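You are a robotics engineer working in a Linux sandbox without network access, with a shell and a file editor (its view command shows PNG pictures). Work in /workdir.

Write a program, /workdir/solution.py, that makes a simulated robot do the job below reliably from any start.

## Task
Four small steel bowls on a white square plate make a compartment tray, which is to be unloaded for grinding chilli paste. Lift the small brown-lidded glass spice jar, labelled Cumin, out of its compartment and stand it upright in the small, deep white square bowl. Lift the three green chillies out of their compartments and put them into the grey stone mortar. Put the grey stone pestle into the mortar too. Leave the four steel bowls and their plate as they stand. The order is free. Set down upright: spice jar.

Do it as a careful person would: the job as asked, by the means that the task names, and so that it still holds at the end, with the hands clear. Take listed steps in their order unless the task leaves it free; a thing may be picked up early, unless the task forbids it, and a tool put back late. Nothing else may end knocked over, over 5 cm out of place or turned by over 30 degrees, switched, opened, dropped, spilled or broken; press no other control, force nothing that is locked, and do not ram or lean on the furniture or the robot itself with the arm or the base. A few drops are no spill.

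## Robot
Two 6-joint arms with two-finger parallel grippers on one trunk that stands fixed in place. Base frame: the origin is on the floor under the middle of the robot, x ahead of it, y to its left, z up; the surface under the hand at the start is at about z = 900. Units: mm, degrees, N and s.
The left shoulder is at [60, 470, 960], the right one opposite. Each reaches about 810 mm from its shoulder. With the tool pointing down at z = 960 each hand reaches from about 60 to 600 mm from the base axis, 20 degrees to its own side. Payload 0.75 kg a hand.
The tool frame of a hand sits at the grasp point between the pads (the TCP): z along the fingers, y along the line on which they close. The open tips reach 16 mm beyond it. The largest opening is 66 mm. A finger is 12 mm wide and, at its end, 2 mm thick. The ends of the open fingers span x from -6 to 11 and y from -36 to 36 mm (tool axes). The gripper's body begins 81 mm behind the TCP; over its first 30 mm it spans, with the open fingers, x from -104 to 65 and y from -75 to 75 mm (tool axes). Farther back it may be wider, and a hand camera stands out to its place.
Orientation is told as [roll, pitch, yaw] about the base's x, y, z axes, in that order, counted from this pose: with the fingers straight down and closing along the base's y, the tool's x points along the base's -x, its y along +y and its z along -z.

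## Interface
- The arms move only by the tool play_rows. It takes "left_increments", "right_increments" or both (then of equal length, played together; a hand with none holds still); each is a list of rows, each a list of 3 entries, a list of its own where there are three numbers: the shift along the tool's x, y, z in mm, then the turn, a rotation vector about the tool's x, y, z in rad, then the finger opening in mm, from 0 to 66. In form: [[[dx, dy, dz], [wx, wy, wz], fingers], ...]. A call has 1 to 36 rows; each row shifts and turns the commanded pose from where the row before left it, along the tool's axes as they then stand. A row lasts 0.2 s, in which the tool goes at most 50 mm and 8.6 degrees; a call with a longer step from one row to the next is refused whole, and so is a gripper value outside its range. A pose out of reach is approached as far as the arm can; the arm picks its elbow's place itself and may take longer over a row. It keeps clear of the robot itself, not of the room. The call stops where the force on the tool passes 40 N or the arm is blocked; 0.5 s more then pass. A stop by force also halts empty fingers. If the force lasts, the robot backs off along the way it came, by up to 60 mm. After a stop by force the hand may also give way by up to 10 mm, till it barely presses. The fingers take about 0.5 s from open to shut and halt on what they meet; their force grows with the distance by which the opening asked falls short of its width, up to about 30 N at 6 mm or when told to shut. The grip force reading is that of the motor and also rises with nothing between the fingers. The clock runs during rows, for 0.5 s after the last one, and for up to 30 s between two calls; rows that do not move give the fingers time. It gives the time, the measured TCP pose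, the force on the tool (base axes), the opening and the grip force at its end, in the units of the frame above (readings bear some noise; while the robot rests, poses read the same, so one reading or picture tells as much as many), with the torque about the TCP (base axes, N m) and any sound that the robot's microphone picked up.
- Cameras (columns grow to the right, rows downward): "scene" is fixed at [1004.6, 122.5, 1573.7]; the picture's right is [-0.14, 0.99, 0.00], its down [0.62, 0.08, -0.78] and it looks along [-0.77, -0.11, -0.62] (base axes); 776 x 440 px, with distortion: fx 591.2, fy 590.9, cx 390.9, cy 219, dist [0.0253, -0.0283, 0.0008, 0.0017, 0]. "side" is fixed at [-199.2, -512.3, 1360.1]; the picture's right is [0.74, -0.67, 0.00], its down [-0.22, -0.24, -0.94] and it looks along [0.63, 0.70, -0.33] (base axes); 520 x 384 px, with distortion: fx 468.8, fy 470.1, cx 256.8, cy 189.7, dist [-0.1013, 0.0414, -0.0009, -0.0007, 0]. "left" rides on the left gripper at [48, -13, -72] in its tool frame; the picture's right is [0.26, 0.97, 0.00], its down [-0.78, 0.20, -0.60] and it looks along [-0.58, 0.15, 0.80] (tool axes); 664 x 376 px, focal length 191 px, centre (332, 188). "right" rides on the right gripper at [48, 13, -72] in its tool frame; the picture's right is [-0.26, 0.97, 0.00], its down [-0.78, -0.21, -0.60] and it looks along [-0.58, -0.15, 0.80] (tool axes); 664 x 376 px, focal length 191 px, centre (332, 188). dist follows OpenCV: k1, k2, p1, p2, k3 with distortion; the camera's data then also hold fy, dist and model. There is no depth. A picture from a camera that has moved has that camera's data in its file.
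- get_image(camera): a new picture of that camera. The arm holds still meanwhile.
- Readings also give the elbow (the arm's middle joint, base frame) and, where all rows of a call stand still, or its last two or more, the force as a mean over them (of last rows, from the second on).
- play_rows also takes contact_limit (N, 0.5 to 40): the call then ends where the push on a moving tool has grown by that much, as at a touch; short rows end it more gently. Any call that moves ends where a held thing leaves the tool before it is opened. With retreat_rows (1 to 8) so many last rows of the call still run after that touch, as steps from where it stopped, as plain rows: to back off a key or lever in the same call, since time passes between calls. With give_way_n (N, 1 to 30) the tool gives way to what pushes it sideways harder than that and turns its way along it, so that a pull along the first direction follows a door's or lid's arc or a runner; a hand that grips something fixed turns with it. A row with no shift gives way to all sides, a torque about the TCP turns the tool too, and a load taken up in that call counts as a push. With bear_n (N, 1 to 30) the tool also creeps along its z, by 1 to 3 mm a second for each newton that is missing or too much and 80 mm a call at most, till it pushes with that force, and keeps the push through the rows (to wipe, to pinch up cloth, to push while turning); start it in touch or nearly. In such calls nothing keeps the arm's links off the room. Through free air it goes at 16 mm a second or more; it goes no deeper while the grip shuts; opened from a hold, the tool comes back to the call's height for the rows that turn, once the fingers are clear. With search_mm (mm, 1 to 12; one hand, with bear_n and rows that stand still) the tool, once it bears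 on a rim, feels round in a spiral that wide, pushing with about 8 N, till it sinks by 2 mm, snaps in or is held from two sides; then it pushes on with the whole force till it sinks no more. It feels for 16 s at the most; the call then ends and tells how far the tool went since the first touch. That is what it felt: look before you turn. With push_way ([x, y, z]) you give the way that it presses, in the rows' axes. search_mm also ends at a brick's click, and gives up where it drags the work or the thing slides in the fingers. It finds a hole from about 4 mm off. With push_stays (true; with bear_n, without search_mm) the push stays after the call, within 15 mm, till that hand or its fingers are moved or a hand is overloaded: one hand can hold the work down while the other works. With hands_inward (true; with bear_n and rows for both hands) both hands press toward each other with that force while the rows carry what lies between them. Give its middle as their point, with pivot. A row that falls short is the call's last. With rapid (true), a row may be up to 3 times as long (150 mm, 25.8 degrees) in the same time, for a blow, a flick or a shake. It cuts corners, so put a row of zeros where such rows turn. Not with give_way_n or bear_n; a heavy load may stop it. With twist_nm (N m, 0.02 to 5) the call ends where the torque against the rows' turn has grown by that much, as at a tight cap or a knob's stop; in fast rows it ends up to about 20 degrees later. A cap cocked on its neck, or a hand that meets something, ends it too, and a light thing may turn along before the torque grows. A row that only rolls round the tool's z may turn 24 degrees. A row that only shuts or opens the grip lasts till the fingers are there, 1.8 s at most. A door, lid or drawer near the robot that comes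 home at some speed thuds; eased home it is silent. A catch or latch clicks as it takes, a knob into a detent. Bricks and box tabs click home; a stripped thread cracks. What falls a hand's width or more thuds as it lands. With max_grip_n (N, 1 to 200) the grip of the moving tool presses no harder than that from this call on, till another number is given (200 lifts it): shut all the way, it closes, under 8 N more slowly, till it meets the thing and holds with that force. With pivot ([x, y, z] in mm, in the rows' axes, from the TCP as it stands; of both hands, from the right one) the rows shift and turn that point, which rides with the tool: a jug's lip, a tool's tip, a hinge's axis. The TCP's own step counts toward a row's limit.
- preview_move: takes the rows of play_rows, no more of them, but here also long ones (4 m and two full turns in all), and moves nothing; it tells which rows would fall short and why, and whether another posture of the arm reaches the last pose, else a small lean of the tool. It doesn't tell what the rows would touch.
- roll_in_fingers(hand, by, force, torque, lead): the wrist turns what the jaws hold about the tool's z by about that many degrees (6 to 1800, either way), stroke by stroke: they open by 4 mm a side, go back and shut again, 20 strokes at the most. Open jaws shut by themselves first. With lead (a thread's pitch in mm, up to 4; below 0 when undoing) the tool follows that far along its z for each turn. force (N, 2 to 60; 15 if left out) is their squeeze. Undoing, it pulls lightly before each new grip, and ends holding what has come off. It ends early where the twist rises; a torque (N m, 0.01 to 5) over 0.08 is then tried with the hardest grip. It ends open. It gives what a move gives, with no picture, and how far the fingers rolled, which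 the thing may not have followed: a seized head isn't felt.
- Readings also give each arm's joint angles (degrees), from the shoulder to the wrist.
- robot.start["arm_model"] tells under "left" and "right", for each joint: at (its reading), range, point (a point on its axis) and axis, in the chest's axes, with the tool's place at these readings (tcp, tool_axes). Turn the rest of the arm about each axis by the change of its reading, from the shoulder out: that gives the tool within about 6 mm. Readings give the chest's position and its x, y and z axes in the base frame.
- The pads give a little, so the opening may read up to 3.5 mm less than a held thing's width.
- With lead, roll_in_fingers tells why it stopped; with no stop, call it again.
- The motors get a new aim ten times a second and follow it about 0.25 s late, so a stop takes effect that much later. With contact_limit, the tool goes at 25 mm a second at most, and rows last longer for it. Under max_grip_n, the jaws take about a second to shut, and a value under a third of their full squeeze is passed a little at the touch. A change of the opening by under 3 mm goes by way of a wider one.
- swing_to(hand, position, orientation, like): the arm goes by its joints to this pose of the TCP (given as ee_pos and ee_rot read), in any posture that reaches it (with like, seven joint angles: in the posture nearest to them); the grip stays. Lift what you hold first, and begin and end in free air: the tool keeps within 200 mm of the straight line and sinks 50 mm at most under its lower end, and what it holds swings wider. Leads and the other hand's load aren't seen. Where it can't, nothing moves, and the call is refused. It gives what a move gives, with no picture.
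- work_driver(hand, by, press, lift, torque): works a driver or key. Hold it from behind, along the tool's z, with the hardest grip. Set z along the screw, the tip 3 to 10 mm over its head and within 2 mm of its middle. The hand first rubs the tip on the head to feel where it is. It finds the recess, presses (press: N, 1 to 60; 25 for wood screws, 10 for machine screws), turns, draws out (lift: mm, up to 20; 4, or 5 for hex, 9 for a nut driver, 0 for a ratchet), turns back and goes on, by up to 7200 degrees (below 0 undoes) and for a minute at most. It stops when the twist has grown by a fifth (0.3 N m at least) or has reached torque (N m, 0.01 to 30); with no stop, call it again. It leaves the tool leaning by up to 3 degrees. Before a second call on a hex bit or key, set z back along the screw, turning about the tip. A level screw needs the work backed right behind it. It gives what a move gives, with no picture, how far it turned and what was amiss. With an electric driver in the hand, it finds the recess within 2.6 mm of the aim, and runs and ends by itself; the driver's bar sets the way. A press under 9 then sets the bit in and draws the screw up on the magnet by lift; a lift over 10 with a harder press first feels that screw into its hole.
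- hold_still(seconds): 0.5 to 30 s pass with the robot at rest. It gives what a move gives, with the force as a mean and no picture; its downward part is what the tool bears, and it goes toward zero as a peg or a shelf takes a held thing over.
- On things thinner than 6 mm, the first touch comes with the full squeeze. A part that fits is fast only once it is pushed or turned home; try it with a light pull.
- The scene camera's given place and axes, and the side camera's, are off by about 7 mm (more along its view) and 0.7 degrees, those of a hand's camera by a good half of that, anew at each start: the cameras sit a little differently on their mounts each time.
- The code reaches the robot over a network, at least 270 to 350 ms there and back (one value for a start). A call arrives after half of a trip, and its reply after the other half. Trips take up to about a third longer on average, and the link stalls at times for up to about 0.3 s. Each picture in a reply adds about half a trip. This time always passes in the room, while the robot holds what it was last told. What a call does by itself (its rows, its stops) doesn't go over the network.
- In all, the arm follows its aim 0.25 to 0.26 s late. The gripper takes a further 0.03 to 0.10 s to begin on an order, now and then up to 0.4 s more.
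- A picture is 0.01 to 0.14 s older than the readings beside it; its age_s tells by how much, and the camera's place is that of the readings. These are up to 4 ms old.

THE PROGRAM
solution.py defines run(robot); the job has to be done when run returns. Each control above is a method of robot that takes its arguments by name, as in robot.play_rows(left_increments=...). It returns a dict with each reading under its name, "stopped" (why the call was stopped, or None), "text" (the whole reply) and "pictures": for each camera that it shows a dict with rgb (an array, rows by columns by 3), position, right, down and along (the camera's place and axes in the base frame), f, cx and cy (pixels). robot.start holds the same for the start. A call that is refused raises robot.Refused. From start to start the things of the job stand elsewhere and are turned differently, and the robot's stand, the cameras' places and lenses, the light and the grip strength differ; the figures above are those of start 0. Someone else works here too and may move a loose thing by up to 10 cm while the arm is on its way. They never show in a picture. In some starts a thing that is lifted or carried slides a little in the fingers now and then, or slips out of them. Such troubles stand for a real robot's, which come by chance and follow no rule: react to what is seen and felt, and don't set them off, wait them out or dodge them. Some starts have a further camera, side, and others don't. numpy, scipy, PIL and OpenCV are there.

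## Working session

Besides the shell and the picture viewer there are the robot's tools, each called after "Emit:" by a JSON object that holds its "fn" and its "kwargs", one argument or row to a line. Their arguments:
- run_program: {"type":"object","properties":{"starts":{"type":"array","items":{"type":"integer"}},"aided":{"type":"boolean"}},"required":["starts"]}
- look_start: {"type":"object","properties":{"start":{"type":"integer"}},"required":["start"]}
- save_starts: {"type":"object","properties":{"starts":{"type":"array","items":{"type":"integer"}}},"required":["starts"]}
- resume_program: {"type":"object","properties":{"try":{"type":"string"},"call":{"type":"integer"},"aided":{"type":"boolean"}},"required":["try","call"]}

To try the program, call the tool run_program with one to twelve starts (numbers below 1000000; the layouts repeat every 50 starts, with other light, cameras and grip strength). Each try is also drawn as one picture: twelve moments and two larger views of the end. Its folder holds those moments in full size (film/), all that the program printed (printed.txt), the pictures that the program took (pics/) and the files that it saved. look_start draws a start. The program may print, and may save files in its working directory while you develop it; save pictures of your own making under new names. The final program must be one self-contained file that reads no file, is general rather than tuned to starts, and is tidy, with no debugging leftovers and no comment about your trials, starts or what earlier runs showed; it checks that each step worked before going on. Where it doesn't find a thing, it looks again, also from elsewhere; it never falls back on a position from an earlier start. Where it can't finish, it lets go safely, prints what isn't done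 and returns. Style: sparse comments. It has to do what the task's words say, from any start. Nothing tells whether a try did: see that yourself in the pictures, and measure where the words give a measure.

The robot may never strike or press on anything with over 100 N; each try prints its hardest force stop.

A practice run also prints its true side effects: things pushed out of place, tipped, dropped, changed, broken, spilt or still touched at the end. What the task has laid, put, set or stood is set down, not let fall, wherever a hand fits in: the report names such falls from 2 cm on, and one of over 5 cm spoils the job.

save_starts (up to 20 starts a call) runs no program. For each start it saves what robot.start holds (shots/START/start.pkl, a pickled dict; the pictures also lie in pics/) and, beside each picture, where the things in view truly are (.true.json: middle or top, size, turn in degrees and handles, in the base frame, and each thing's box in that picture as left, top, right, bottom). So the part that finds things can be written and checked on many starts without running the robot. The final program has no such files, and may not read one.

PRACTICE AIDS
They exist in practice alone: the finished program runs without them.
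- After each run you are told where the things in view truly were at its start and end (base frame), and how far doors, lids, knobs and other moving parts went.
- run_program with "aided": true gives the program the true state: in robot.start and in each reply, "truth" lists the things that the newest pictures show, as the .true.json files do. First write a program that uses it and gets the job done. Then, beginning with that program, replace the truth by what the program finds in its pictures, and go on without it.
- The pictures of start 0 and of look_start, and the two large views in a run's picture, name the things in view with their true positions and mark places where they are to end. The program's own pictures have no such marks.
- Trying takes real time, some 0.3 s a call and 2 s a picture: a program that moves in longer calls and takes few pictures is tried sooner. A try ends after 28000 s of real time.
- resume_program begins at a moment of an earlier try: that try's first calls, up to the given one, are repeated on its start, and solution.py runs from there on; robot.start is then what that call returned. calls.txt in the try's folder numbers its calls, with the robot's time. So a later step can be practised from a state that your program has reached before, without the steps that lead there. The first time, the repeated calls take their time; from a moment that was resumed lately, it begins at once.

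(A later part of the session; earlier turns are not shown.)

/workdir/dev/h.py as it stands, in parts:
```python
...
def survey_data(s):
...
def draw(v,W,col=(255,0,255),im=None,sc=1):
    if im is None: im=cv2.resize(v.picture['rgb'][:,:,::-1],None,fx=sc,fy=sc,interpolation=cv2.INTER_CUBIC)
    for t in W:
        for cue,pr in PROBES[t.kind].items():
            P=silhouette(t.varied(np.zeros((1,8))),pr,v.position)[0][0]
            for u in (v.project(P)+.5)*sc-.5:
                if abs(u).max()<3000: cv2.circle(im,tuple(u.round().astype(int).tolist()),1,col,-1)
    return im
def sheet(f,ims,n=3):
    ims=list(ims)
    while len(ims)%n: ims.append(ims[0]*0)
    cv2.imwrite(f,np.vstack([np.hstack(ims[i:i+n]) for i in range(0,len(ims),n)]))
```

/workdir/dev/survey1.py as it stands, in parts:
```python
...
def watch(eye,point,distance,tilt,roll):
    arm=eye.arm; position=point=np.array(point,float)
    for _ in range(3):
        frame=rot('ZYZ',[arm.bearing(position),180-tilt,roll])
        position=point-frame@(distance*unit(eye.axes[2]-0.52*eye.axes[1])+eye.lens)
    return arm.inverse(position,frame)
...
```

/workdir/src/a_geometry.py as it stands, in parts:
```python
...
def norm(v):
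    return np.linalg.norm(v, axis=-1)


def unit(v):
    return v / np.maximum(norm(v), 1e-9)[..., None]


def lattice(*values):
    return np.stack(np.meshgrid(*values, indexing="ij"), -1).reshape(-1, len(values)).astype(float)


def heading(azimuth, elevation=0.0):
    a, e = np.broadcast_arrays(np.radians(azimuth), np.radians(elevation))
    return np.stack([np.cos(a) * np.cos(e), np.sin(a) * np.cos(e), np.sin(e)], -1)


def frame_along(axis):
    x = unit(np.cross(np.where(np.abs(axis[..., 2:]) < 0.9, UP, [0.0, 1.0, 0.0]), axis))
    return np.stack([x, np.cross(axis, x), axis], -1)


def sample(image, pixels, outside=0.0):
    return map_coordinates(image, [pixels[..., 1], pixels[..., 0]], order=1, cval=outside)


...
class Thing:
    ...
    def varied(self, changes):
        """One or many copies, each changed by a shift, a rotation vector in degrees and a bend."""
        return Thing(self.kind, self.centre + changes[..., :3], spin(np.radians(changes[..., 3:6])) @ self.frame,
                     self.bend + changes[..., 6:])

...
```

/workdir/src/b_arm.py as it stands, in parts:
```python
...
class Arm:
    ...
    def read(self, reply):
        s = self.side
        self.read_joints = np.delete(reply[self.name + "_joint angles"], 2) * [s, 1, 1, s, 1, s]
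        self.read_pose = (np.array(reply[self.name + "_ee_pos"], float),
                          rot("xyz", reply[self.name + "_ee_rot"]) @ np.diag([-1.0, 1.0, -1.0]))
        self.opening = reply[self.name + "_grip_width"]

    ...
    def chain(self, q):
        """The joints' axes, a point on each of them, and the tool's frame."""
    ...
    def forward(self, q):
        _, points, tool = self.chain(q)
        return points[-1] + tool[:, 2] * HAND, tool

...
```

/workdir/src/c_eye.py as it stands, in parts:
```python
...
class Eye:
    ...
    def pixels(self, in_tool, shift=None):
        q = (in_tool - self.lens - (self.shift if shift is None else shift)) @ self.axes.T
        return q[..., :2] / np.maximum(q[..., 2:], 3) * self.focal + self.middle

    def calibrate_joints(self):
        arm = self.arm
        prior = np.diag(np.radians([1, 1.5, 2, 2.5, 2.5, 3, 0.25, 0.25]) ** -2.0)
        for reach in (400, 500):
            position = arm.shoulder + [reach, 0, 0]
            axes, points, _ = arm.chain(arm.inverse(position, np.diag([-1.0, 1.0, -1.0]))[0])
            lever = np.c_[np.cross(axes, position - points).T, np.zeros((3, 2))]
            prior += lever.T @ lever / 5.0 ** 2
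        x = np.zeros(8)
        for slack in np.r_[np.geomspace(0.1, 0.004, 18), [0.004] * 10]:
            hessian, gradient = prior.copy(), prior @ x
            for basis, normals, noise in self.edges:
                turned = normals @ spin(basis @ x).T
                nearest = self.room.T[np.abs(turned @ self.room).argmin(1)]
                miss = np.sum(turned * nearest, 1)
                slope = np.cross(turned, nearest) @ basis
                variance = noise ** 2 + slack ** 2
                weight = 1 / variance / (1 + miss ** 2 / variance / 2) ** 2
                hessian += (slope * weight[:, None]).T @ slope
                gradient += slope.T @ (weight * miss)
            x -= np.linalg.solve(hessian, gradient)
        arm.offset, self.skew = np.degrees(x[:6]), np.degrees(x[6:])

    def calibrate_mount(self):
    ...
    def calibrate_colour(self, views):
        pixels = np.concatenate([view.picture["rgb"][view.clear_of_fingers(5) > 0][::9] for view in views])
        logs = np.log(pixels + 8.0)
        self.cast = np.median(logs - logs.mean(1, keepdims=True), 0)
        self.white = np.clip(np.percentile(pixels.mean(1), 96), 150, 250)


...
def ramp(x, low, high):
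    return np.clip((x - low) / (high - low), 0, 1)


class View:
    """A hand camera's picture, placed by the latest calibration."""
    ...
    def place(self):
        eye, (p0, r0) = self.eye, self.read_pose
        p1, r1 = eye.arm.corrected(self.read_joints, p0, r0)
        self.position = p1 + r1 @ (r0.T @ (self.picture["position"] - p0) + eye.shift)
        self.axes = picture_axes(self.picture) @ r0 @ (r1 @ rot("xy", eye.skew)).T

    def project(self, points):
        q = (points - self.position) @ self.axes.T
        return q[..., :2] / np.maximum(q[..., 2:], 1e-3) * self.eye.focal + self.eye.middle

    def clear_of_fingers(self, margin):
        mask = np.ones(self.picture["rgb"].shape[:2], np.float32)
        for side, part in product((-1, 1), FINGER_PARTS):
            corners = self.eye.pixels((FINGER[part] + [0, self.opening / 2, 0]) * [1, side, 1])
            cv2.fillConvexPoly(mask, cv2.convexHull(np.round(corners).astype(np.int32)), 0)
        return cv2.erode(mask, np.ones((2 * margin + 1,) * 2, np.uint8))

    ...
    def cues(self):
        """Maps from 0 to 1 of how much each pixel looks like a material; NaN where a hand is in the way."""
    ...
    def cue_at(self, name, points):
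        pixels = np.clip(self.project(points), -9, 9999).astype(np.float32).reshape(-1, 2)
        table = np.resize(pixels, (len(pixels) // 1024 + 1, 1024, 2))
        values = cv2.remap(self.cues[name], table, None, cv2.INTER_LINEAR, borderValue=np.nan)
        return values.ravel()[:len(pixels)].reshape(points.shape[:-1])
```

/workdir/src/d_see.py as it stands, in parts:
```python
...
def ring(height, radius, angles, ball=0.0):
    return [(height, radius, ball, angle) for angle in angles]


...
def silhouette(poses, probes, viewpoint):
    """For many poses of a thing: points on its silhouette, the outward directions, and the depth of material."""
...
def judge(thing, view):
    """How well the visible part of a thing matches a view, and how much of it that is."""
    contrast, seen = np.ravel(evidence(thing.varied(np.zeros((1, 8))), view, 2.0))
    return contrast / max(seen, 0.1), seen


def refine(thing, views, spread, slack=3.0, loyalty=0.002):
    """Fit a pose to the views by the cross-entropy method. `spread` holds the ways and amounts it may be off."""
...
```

View /workdir/dev/g1.png

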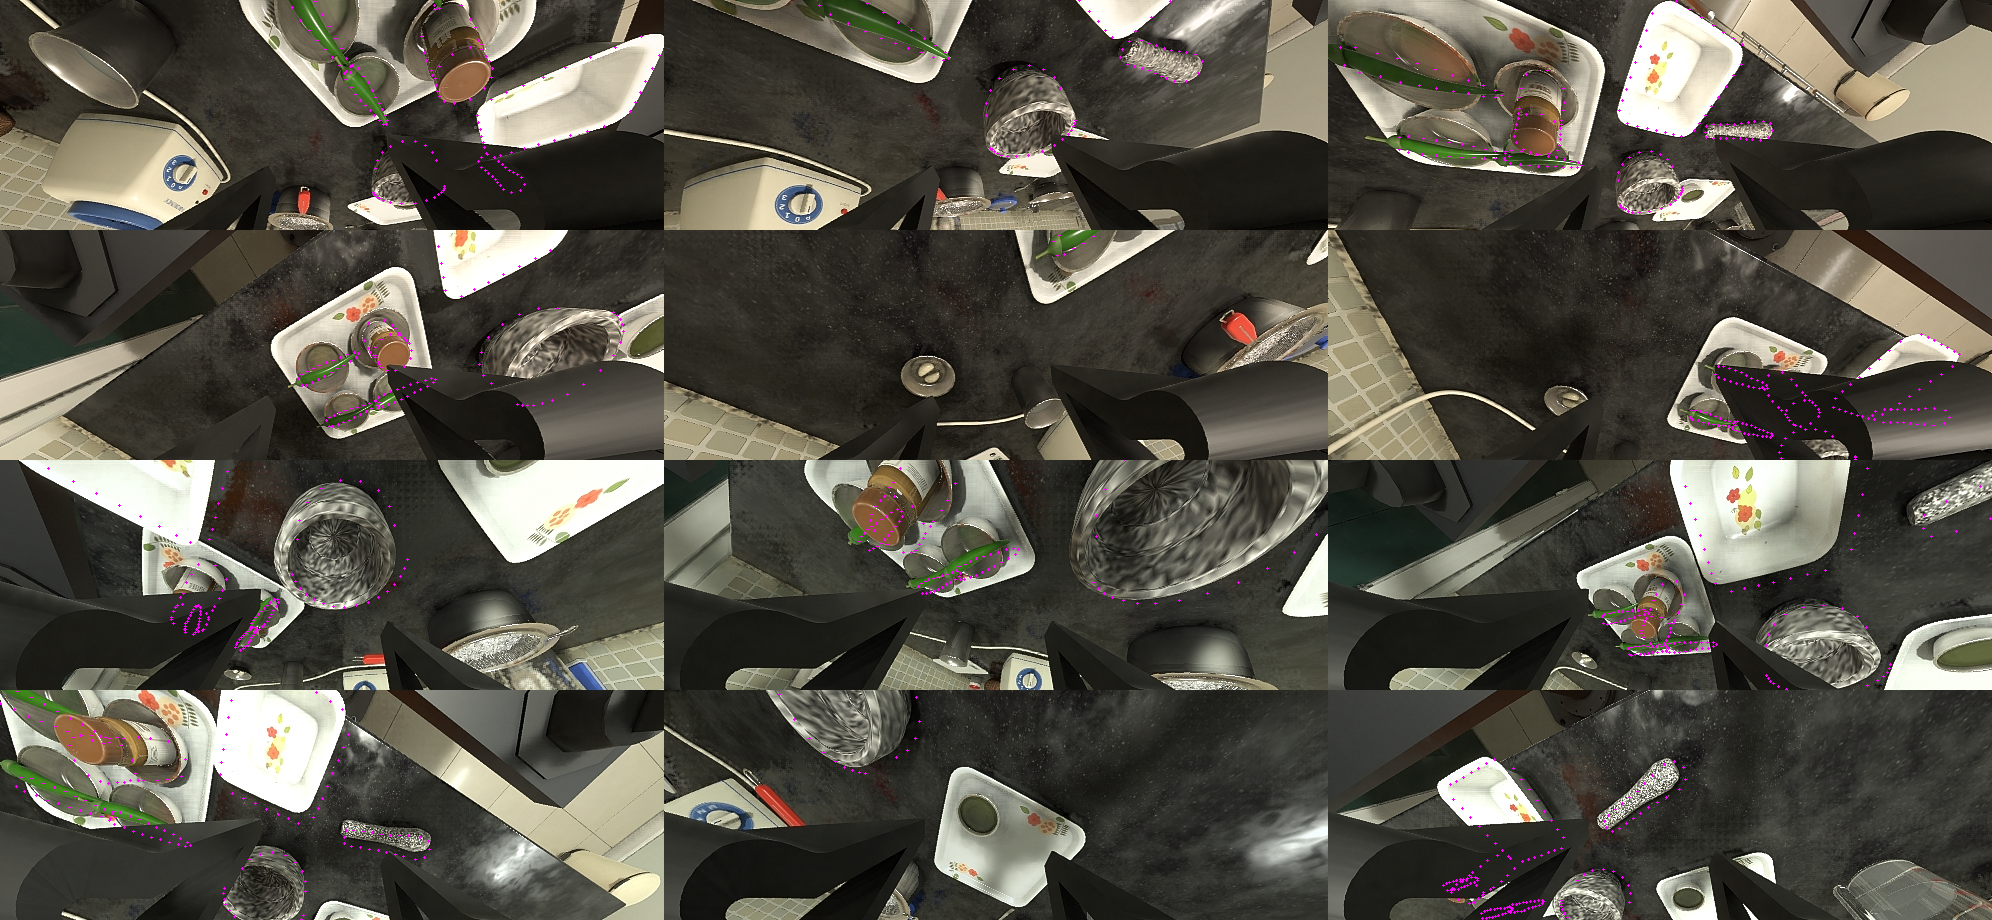

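```bash
cd /workdir && sed -i 's/        arm.offset, self.skew = np.degrees(x\[:6\]), np.degrees(x\[6:\])/        arm.offset, self.skew = np.degrees(x[:6]), np.degrees(x[6:])\n        self.H, self.H0 = hessian, prior/' src/c_eye.py && cat > dev/t5.py <<'EOF'
exec(open('/workdir/dev/h.py').read())
out=[]
for s in map(int,sys.argv[2:]):
    A,E,V,W=survey_data(s); S=[v for v in V if v.tag!='wall']
    for h in E: E[h].calibrate_joints(); E[h].calibrate_mount(); E[h].calibrate_colour([v for v in S if v.eye is E[h]])
    for v in V: v.place()
    for h in E:
        M=[]
        for v in S:
            if v.eye is not E[h]: continue
            for t in W:
                if t.kind=='chilli' or judge(t,v)[1]<0.6: continue
                u,_=refine(t,[v],np.array([9,9,0,0,0,0,0,0.]),8); c,seen=judge(u,v)
                if c>0.4: M.append((t.kind,t.centre,u.centre,v.position,v.read_joints,c,seen))
        out.append(dict(s=s,h=h,M=M,H=E[h].H,H0=E[h].H0,off=A[h].offset,skew=E[h].skew,shift=E[h].shift,edges=E[h].edges))
pickle.dump(out,open(sys.argv[1],'wb'))
EOF
export OMP_NUM_THREADS=1 OPENBLAS_NUM_THREADS=1; python3 dev/t5.py /tmp/a.pkl 0 1 2 3 4 5 & python3 dev/t5.py /tmp/b.pkl 6 7 8 9 10 11; wait
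cat > dev/t6.py <<'EOF'
exec(open('/workdir/dev/h.py').read())
st=pickle.load(open('shots/0/start.pkl','rb')); rb=types.SimpleNamespace(start=st); A={h:Arm(rb,h) for h in('left','right')}
res={}
for d in pickle.load(open('/tmp/a.pkl','rb'))+pickle.load(open('/tmp/b.pkl','rb')):
    a=A[d['h']]; J=[];r=[]
    for k,X,m,c,q,_,_ in d['M']:
        ax,o,R=a.chain(q+d['off']); P=frame_along(unit(m-c))[:,:2].T
        J.append(P@np.c_[np.cross(ax,m-o).T,np.cross(R[:,:2].T,m-c).T,np.eye(3)]); r.append(P@(X-m))
    J=np.array(J); r=np.array(r); o=[]
    for name,H,sb in(('free',np.diag(np.radians([2,2,2,2,2,2,.2,.2])**-2.),.01),('man',d['H'],.01),('base',d['H'],10)):
        w=np.ones(len(r))
        for _ in range(8):
            Hh=np.zeros((11,11)); Hh[:8,:8]=H; Hh[8:,8:]=np.eye(3)/sb**2
            x=np.linalg.solve(Hh+np.einsum('n,nij,nik->jk',w,J,J)/1.5**2,np.einsum('n,nij,ni->j',w,J,r)/1.5**2)
            e=norm(r-J@x); w=1/(1+(e/3)**2)
        o.append('%s %.1f %s'%(name,np.median(e),np.degrees(x[:6]) if name=='free' else x[8:] if sb>1 else ''))
        if name=='base':
            for (k,*_),ee in zip(d['M'],r-J@x): res.setdefault(k,[]).append(ee)
    print(d['s'],d['h'][0],len(r),'raw %.1f'%np.median(norm(r)),*o,'off',d['off'])
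for k,v in res.items(): print(k,len(v),np.median(v,0),np.percentile(np.abs(v),[50,90,100],axis=0).ravel())
print(np.degrees(np.sqrt(np.diag(np.linalg.inv(d['H']))))*10)
EOF
python3 dev/t6.py
```

```text
0 r 12 raw 3.4 free 1.4 [ 0.   1.4 -1.7  0.3  0.9 -0.1] man 1.5  base 1.3 [-0.7  3.4 -4.2] off [ 0.  -0.2  0.3  0.  -0.5  1.1]
0 l 14 raw 14.3 free 2.5 [ 1.2 -0.5  0.5  0.5 -0.   0.7] man 11.3  base 2.6 [13.   6.2 -2. ] off [ 1.1  1.4 -1.8 -4.3  3.5 -1.6]
1 r 9 raw 6.6 free 2.7 [-0.7  1.2 -0.9  1.1  0.7 -0.4] man 3.8  base 3.3 [-1.9 -1.  -5.7] off [ 0.4 -0.3  0.3 -1.1 -0.6  1.3]
1 l 11 raw 3.5 free 1.9 [ 0.5 -0.2  0.9 -0.4 -1.1  0.4] man 2.3  base 1.8 [ 4.5 -3.5 -3.1] off [-0.6  0.8 -1.1  2.   2.1 -1. ]
2 r 8 raw 8.5 free 2.7 [-1.3 -0.2  0.4  0.7  0.1  0.4] man 5.9  base 3.7 [ 6.2 -5.1 -1.8] off [-0.5  0.6 -0.8  2.   1.5  3.4]
2 l 8 raw 3.9 free 1.7 [ 0.1  0.5 -0.3  0.2  0.1 -0.6] man 3.0  base 2.1 [ 2.5  1.  -2.8] off [-0.4  0.6 -0.7  1.   1.5  0.8]
3 r 11 raw 3.8 free 1.8 [-0.7  0.3 -0.1  0.4  0.3  0.1] man 2.8  base 2.7 [ 1.6 -3.1 -0.3] off [-0.6 -0.1  0.1  2.  -0.2 -4.5]
3 l 11 raw 3.9 free 1.8 [ 0.5 -0.3  0.8 -0.3 -0.7  0.3] man 2.3  base 2.1 [ 2.5  0.7 -2.4] off [ 0.2  0.3 -0.3 -0.8  0.7 -1.4]
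4 r 10 raw 4.8 free 1.9 [-0.4  0.5 -0.2  0.2  0.1  0. ] man 2.6  base 2.4 [ 2.5 -0.2 -4.3] off [ 0.2  0.4 -0.6 -0.6  1.2  2.3]
4 l 11 raw 5.5 free 3.0 [ 0.1  0.4 -0.  -0.5  0.3 -0.1] man 3.5  base 1.5 [-6.4  1.2 -1.7] off [ 0.6 -1.1  1.4 -2.4 -2.9 -1.6]
5 r 11 raw 3.7 free 1.7 [-0.1  0.7 -0.6  0.2  0.6  0.4] man 2.7  base 2.5 [-1.5 -0.4 -2.6] off [-0.6 -0.1  0.1  1.4 -0.2 -0.9]
5 l 12 raw 4.9 free 2.0 [-0.2 -0.3  0.7 -0.3 -0.5 -0.6] man 2.7  base 2.4 [-5.6  0.1  0.3] off [-0.2 -0.8  1.1 -0.  -2.2  3.5]
6 r 9 raw 5.1 free 1.1 [-0.9  0.4 -0.   0.8  0.4 -0.4] man 0.7  base 1.2 [ 1.1 -3.1 -4.3] off [-0.4 -0.  -0.   2.3 -0.1 -1.9]
6 l 12 raw 8.3 free 1.9 [ 0.7 -0.7  0.9  0.3 -0.3  0.2] man 4.3  base 2.0 [ 6.7  4.7 -0.2] off [ 0.7  0.8 -1.  -2.9  1.9  4.3]
7 r 9 raw 5.9 free 1.3 [-0.8  1.5 -1.3  0.6  0.5  0. ] man 3.1  base 2.1 [ 2.8 -2.2 -6. ] off [ 0.8  0.6 -0.8 -2.5  1.5 -0.9]
7 l 13 raw 5.7 free 1.1 [ 0.5 -0.6  1.4  0.1 -0.9  0.2] man 2.1  base 1.8 [ 4.5  1.5 -2.4] off [ 0.2  0.5 -0.7 -1.8  1.3  1.9]
8 r 11 raw 2.7 free 2.1 [-0.3  0.3  0.5  0.5 -0.5  0.4] man 2.7  base 2.5 [-0.3  1.1 -2.4] off [ 0.9 -0.2  0.2 -2.8 -0.5  1.5]
8 l 13 raw 3.0 free 1.5 [ 0.5 -0.   0.4 -0.6 -0.3  0.2] man 2.2  base 2.3 [-0.2 -1.5 -1.8] off [-0.8 -0.2  0.2  1.8 -0.4  0.2]
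9 r 12 raw 5.9 free 2.7 [-0.5  1.4 -2.1 -0.1  1.5 -0.7] man 2.7  base 3.5 [ 6.1 -0.8 -6.5] off [ 0.2  1.1 -1.4 -0.6  2.8 -1.6]
9 l 13 raw 3.4 free 1.6 [ 0.2 -0.8  1.7  0.2 -1.1 -0.1] man 1.8  base 1.7 [ 3.  -0.1 -2.6] off [-0.   0.  -0.1 -0.8  0.1  6. ]
10 r 10 raw 3.8 free 2.3 [ 0.1  1.9 -2.3 -0.4  1.2  0.3] man 3.0  base 2.9 [ 6.1  3.5 -8. ] off [ 0.6  0.8 -1.1 -1.9  2.  -0.5]
10 l 14 raw 7.3 free 3.0 [-0.1  1.5 -0.9 -0.6 -0.  -0.2] man 3.5  base 2.3 [-5.5 -2.  -5.4] off [-1.1 -1.2  1.5  2.4 -2.9 -0.3]
11 r 13 raw 8.5 free 1.9 [-0.9  0.1 -0.   0.3  0.3 -0.1] man 3.1  base 1.9 [ 6.1 -4.6 -2. ] off [-0.4  0.2 -0.2  2.3  0.4 -1.4]
11 l 13 raw 2.7 free 2.0 [ 0.4  0.5  0.2 -0.5 -0.3  0.4] man 1.4  base 1.6 [ 0.8 -3.2 -5.1] off [-0.8  0.1 -0.1  2.6  0.2 -0.7]
jar 68 [0.5 1.9] [0.9 1.9 2.  4.3 2.9 7.5]
bowl 60 [0.4 0.5] [0.8 0.7 2.2 1.9 4.2 3.8]
mortar 95 [ 0.  -3.2] [ 1.   3.3  3.4  7.6  8.5 10.1]
pestle 47 [-0.7  0. ] [1.4 1.  3.1 3.4 5.8 4.8]
[1.5 5.9 9.4 1.  6.4 1.3 0.8 1. ]
```

```bash
cd /workdir && cat > dev/t7.py <<'EOF'
exec(open('/workdir/dev/h.py').read())
D={(d['s'],d['h']):d for d in pickle.load(open('/tmp/a.pkl','rb'))+pickle.load(open('/tmp/b.pkl','rb'))}
prof={}; T=np.arange(-16,16.1,.5); ims=[]
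for s in range(12):
    A,E,V,W=survey_data(s); S=[v for v in V if v.tag!='wall']
    for h in E:
        d=D[s,h]; A[h].offset=d['off']; E[h].skew=d['skew']; E[h].shift=d['shift']; E[h].calibrate_colour([v for v in S if v.eye is E[h]])
        H=np.eye(3)/25;g=0
        for k,X,m,c,*_ in d['M']:
            if k!='mortar': u=unit(m-c); P=np.eye(3)-np.outer(u,u); H=H+P; g=g+P@(X-m)
        x=np.linalg.solve(H,g); print(x,end='')
        for v in S:
            if v.eye is not E[h]: continue
            v.place(); v.position=v.position+x
            for t in W:
                for cue,pr in PROBES[t.kind].items():
                    P,O,_=silhouette(t.varied(np.zeros((1,8))),pr,v.position)
                    prof.setdefault((t.kind,cue),[]).append(v.cue_at(cue,P[0][:,None]+O[0][:,None]*T[:,None]))
                if t.kind=='mortar' and judge(t,v)[1]>.85 and s in(0,1,3) and len(ims)<24:
                    u=v.project(t.centre+45*UP); im=draw(v,[t],sc=2); c=cv2.resize(np.nan_to_num(v.cues['stone'])*255,None,fx=2,fy=2).astype(np.uint8)
                    ims+=[cv2.getRectSubPix(a,(320,280),tuple(u*2)) for a in(im,np.dstack([c]*3))]
print()
for k,p in prof.items():
    p=np.nanmean(p,0); g=-np.gradient(cv2.GaussianBlur(p,(9,1),0),axis=1)
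    print(k); print('  off',T[g.argmax(1)]); print('  in',(p[:,24]*10).round(),'out',(p[:,40]*10).round())
sheet('dev/g1.png',ims,6)
EOF
python3 dev/t7.py
```

```text
[-0.3  3.4 -3.4][10.3 10.6  2.6][-2.2  0.6 -3.6][ 4.3 -2.6 -1.9][ 6.7 -4.9  1.3][ 3.2  2.  -0.6][ 1.4 -3.1  0.4][ 2.4  0.8 -2.5][ 2.4 -0.6 -3.6][-4.1 -0.7 -2.5][-1.2  0.2 -2.5][-3.3 -2.2 -0.5][ 1.4 -4.  -3.5][5.2 8.2 3.8][ 4.  -0.1 -4.3][ 3.9  3.9 -1. ][-0.1  0.6 -2.2][ 0.2 -1.  -0.8][ 7.4 -3.4 -4.2][ 1.7  1.3 -0.2][ 6.8  2.6 -6.5][-2.8 -4.4 -3.6][ 5.4 -6.4 -1.1][ 0.  -1.9 -4.2]
('jar', 'lid')
  off [-0.5 -0.5  0.  -1.5 -1.5 -2.  -2.  -2.  -2.  -0.5  0.5  0.   0.   0. ]
  in [ 9.  9.  9.  9.  9.  9.  9.  9.  9. 10. 10.  9.  8.  9.] out [0. 0. 0. 0. 0. 0. 0. 0. 0. 2. 3. 2. 0. 0.]
('jar', 'brown')
  off [ 0.  -1.5  1.5  0.   1.5  0.5]
  in [9. 9. 7. 8. 8. 9.] out [0. 0. 1. 0. 1. 1.]
('jar', 'solid')
  off [  1.   -0.5   1.   -1.   11.  -14.5   7.5]
  in [10. 10.  9.  9.  8.  9.  8.] out [ 5.  5.  5.  5.  9. 10.  9.]
('bowl', 'white')
  off [1.5 1.5 1.  0.5 1.  1.5 2.  2.  2.  2.  1.5 0.5 0.  1.  1.  1.5 1.5 1.  0.5 0.  0.5 1.  1.5 1.5 1.  1.  0.  0.  1.  1.5]
  in [10. 10. 10. 10. 10. 10. 10. 10. 10. 10. 10. 10. 10. 10. 10. 10. 10. 10. 10.  9.  9. 10. 10. 10. 10.  9.  9. 10. 10. 10.] out [2. 2. 2. 2. 2. 2. 2. 2. 2. 2. 1. 1. 1. 1. 1. 2. 2. 1. 1. 1. 1. 2. 2. 1. 2. 2. 1. 2. 2. 2.]
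('chilli', 'green')
  off [ 1.5  7.   1.  -3.  -2.5 -2.5 -4.  -1.  -5.5 -0.5  1.  -1.  -0.5 -1.5 -1.5 -0.5 -2.5  0.5 -7.  -0.5  2.5]
  in [5. 5. 6. 5. 7. 6. 6. 7. 5. 8. 5. 8. 6. 9. 8. 9. 7. 7. 4. 7. 7.] out [0. 3. 0. 1. 0. 0. 0. 0. 0. 0. 0. 0. 0. 0. 0. 0. 0. 0. 5. 0. 2.]
('mortar', 'stone')
  off [ 2.   2.   1.5  2.   2.5  2.   3.   3.   3.   3.   3.5  2.5  3.   2.5  2.   2.   3.  -1.5 -4.5 -4.5 -3.  -5.  -2.5  0.5  4.5]
  in [ 9. 10. 10. 10.  9.  9.  9.  9.  9.  9.  9.  9.  9.  9.  9.  9.  9.  7.  4.  3.  3.  2.  4.  6.  7.] out [4. 4. 4. 4. 4. 4. 5. 5. 5. 4. 4. 4. 4. 4. 3. 3. 3. 0. 0. 1. 1. 0. 0. 1. 4.]
('pestle', 'stone')
  off [-1.  -0.5 -2.5 -0.5 -2.  -2.5 -2.  -3.  -2.  -3.  -1.5 -3.  -1.5 -2.5 -1.  -0.5 -2.   0.   0.5  1.   1.  -1. ]
  in [8. 7. 7. 8. 7. 7. 6. 6. 7. 6. 7. 6. 7. 6. 8. 8. 7. 6. 8. 8. 7. 7.] out [1. 1. 1. 1. 1. 1. 1. 1. 1. 1. 2. 1. 2. 1. 2. 2. 2. 2. 3. 2. 2. 1.]
```

View /workdir/dev/g1.png

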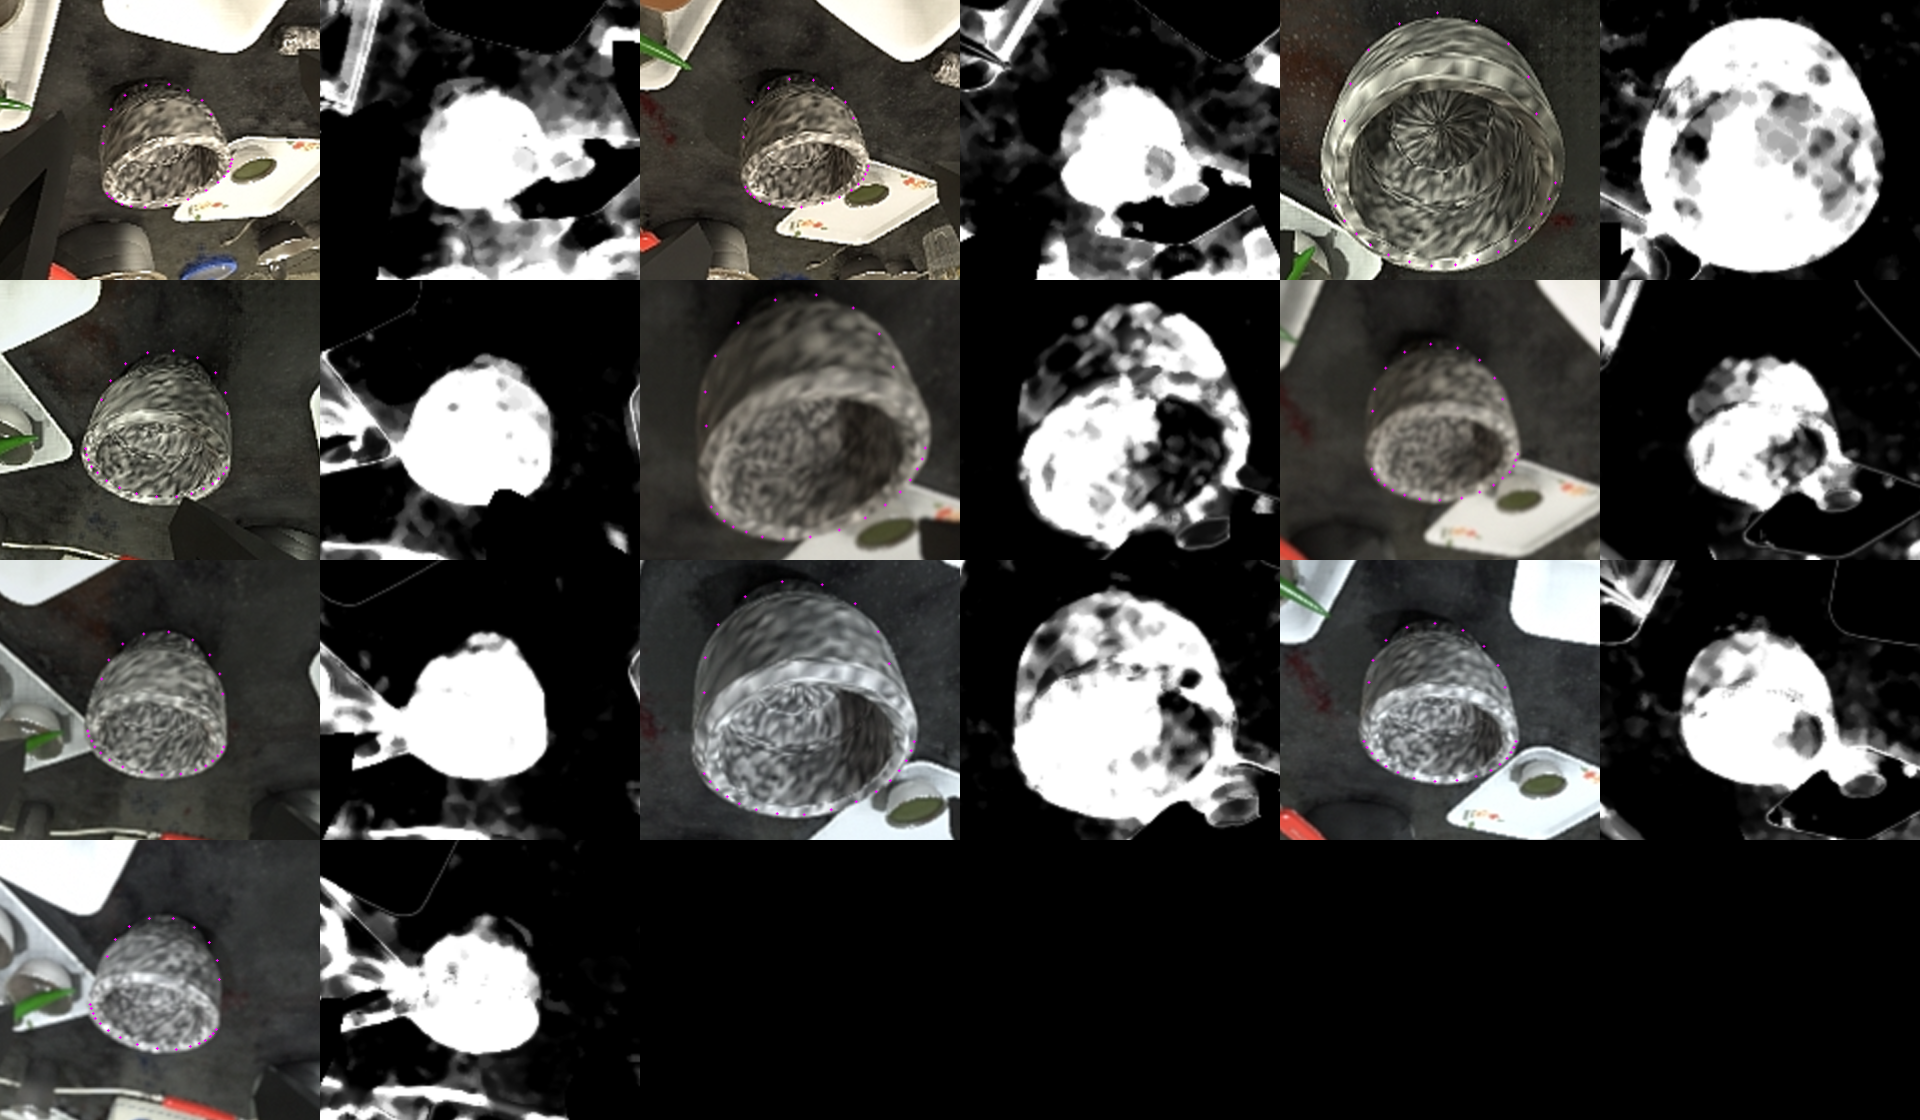

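```bash
cd /workdir && cat > dev/t8.py <<'EOF'
exec(open('/workdir/dev/h.py').read())
D={(d['s'],d['h']):d for d in pickle.load(open('/tmp/a.pkl','rb'))+pickle.load(open('/tmp/b.pkl','rb'))}
C=[]
for s in range(12):
    A,E,V,W=survey_data(s); S=[v for v in V if v.tag!='wall']
    for h in E:
        d=D[s,h]; A[h].offset=d['off']; E[h].skew=d['skew']; E[h].shift=d['shift']; E[h].calibrate_colour([v for v in S if v.eye is E[h]]); E[h].open_pictures=[]
        H=np.diag([.04,.04,1]);g=np.array([0,0,-2.])
        for k,X,m,c,*_ in d['M']:
            if k!='mortar': u=unit(m-c); P=np.eye(3)-np.outer(u,u); H=H+P; g=g+P@(X-m)
        x=np.linalg.solve(H,g)
        for v in S:
            if v.eye is not E[h]: continue
            v.place(); v.position=v.position+x
            for t in W:
                if t.kind in('mortar','pestle') and judge(t,v)[1]>.75: C.append((v,t))
            v.__dict__.pop('cues',0)
def stone(v,lo,hi,kg,w0,w1,kw,base,size=7,lg=False):
    rgb = cv2.GaussianBlur(v.picture["rgb"].astype(np.float32), (0, 0), 0.6)
    grey = rgb.mean(2) / np.float32(v.eye.white)
    disc = cv2.getStructuringElement(cv2.MORPH_ELLIPSE, (size, size))
    upper, lower = (cv2.morphologyEx(grey, way, disc) for way in (cv2.MORPH_CLOSE, cv2.MORPH_OPEN))
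    grain = cv2.medianBlur(np.log((upper + 0.18) / (lower + 0.18)), 5)
    x=upper + kg * np.minimum(grain, 0.2)
    light = ramp(np.log(x),np.log(lo),np.log(hi)) if lg else ramp(x, lo, hi)
    white=ramp(lower,w0,w1)
    if kw: white=cv2.dilate(white,np.ones((kw,kw),np.uint8))
    return np.where(v.clear_of_fingers(3)>0,light*(1-white)*(base+(1-base)*ramp(grain,.02,.07)),np.nan).astype(np.float32)
PM=dict(a=ring(89, 63, range(0, 181, 12)) + ring(40, 14, range(190, 351, 20), 45),
 b=ring(89, 64, range(0, 360, 12)) + ring(45, 14, (190,205,220,320,335,350), 46),
 c=ring(89, 64, range(0, 360, 12)) + ring(47, 14, range(190, 351, 16), 46))
PP=dict(a=PROBES['pestle']['stone'])
for par in eval(sys.argv[1]):
    R={}
    for v,t in C:
        v.cues=dict(stone=stone(v,*par))
        for n,p in (PM if t.kind=='mortar' else PP).items():
            PROBES[t.kind]['stone']=p
            u,_=refine(t,[v],np.array([9,9,0,0,0,0,0,0.]),5); R.setdefault(t.kind[0]+n,[]).append(np.r_[(t.centre-u.centre)@frame_along(unit(t.centre-v.position))[:,:2],judge(u,v)[0]*10])
        del v.cues
    print(par,*['%s bias %.1f e %s q %s'%(k,np.median(r,0)[1],np.percentile(norm(np.array(r)[:,:2]),[50,90,100]),np.percentile(np.array(r)[:,2],[0,10,50])) for k,r in R.items()],sep='\n   ',flush=True)
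EOF
export OMP_NUM_THREADS=1 OPENBLAS_NUM_THREADS=1; python3 dev/t8.py "[(.22,.75,.8,.6,.8,5,.6),(.17,.75,.4,.6,.8,5,1,7,True)]" >/tmp/a & python3 dev/t8.py "[(.2,.65,0,.6,.8,5,1,5),(.2,.75,.6,.6,.8,7,1,5,True)]" > /tmp/b; wait; cat /tmp/a /tmp/b
```

```text
(0.22, 0.75, 0.8, 0.6, 0.8, 5, 0.6)
   ma bias -2.9 e [ 3.8  7.4 11.9] q [3.1 3.7 5.9]
   mb bias -0.3 e [2.5 4.9 9.7] q [2.8 3.5 5. ]
   mc bias -0.6 e [ 2.   5.  10.6] q [2.7 3.4 4.8]
   pa bias -0.8 e [ 2.8  6.8 18.1] q [0.9 2.4 5.5]
(0.17, 0.75, 0.4, 0.6, 0.8, 5, 1, 7, True)
   ma bias -2.7 e [3.9 7.1 9.7] q [2.6 3.2 5. ]
   mb bias 0.1 e [ 3.   6.4 19.4] q [2.  2.8 4.1]
   mc bias -0.4 e [2.4 4.9 9.7] q [1.9 2.8 4.2]
   pa bias -0.6 e [ 2.5  6.6 24.1] q [0.7 2.4 5.2]
(0.2, 0.65, 0, 0.6, 0.8, 5, 1, 5)
   ma bias -2.7 e [ 4.7  7.9 19.2] q [1.9 2.5 4.1]
   mb bias 0.6 e [ 3.4 10.8 21.5] q [1.9 2.2 3.6]
   mc bias -0.7 e [ 2.9  5.7 20.4] q [1.6 2.1 3.6]
   pa bias -1.0 e [ 3.1  7.1 10.4] q [0.9 2.3 4.5]
(0.2, 0.75, 0.6, 0.6, 0.8, 7, 1, 5, True)
   ma bias -2.4 e [ 4.4 16.7 22.4] q [1.9 2.3 4.1]
   mb bias 1.0 e [ 3.9 18.9 23.4] q [1.5 2.  3.3]
   mc bias -0.6 e [ 3.1 11.9 24. ] q [1.4 2.  3.5]
   pa bias -0.4 e [ 2.8  8.5 29.7] q [-0.6  1.5  4. ]
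```

```bash
cd /workdir && cat > dev/t9.py <<'EOF'
exec(open('/workdir/dev/h.py').read()); exec(open('/workdir/dev/survey1.py').read())
st=pickle.load(open('shots/0/start.pkl','rb')); rb=types.SimpleNamespace(start=st)
xs,ys=np.arange(270,661,30),np.arange(-420,421,30)
G=lattice(xs,ys,[0]); O=np.r_[heading(np.arange(0,360,45))*65+UP*975,heading(np.arange(0,360,90))*55+UP*915]
Wt=np.exp(-((G[:,0]-440)/170)**4-(G[:,1]/340)**4)+.08
a=Arm(rb,'left'); e=Eye(a,np.eye(3)); m=View(e,st['pictures']['left']).clear_of_fingers(8); m[:8]=0
C=[]
for x,y,d,t,r in product(range(340,581,60),range(-200,321,65),(330,370,410),(5,12,20,28,36),(-60,-30,0,30,60)):
    q,ok=watch(e,(x,y,930),d,t,r)
    if not ok or q[2]<40 or q[4]>116: continue
    p,R=a.forward(q)
    if p[1]<-20: continue
    P=G[:,None]+O; vis=sample(m,e.pixels((P-p)@R)).mean(1); ray=G+UP*940-(p+R@e.lens)
    C.append(((x,y,d,t,r),ramp(vis,.6,1)*np.clip(330/norm(ray),0,1)*np.clip(-unit(ray)[:,2]/.8,0,1)))
F=np.array([c[1] for c in C])
def val(n):
    mir=n.reshape(-1,len(xs),len(ys))[:,:,::-1].reshape(n.shape)
    return ((1-np.exp(-(n+mir)/1.3)+.5*(1-np.exp(-n/.8)))*Wt).sum(-1)
for K in(5,6):
    sel=[0]*K
    for it in range(4*K):
        rest=F[[s for i,s in enumerate(sel) if i!=it%K and (i<it or it>=K)]].sum(0); sel[it%K]=val(rest+F).argmax()
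    n=F[sel].sum(0).reshape(len(xs),-1); print([C[i][0] for i in sel],val(n.reshape(1,-1))/Wt.sum()*10)
    print((n+n[:,::-1])[::2,14:])
EOF
python3 dev/t9.py
```

```text
[(400, 255, 410, 20, 60), (340, 320, 370, 5, 60), (460, 190, 410, 20, 60), (340, 320, 410, 20, 60), (340, 60, 410, 20, 30)] [13.5]
[[2.2 2.3 2.2 2.1 1.4 1.5 2.1 3.  2.8 3.1 3.  2.7 1.8 1.3 1. ]
 [4.1 4.  4.1 4.3 4.1 4.2 4.1 4.5 4.3 4.  3.6 3.1 2.5 1.6 1. ]
 [4.8 4.9 5.  5.1 5.3 4.9 4.8 4.8 4.4 4.  3.8 3.2 2.8 2.2 1.3]
 [5.2 5.2 5.2 5.2 5.3 5.  4.5 4.4 4.2 3.8 3.6 3.2 2.8 2.6 1.6]
 [4.5 4.5 4.4 3.9 3.9 3.9 4.  3.8 3.6 3.3 3.3 3.3 2.8 2.4 2.1]
 [2.6 2.9 2.9 2.7 2.8 2.9 3.1 3.1 2.9 2.8 3.  3.  2.7 2.3 2.2]
 [0.7 0.8 1.3 1.7 2.  2.4 2.5 2.6 2.5 2.8 2.8 2.6 2.6 2.2 1.9]]
[(400, 190, 410, 20, 60), (340, 320, 370, 5, 60), (460, 190, 410, 20, 60), (340, 320, 410, 20, 60), (340, -135, 410, 36, -60), (400, 320, 410, 12, 60)] [14.]
[[2.5 2.7 2.6 2.6 2.6 3.  2.9 3.6 2.8 2.9 3.5 3.2 2.1 1.2 0.8]
 [4.9 4.5 4.5 4.7 5.  5.4 5.5 6.1 5.3 4.4 4.3 4.2 3.2 1.9 1.3]
 [5.4 5.4 5.7 5.6 5.6 5.8 5.9 6.1 5.7 4.7 4.2 4.1 4.  2.8 1.6]
 [5.2 5.4 5.7 5.7 5.7 5.4 5.4 5.6 5.3 4.3 3.9 3.7 3.7 3.6 2.1]
 [4.8 4.8 4.9 4.5 4.6 4.4 4.4 4.4 4.3 3.9 3.5 3.3 3.2 3.2 2.8]
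 [3.9 3.2 3.2 3.3 3.4 3.4 3.4 3.6 3.5 3.1 3.  3.  2.9 2.9 2.9]
 [1.7 1.7 2.  2.  2.3 2.6 2.6 2.5 2.8 3.4 2.9 2.6 2.6 2.6 2.5]]
```

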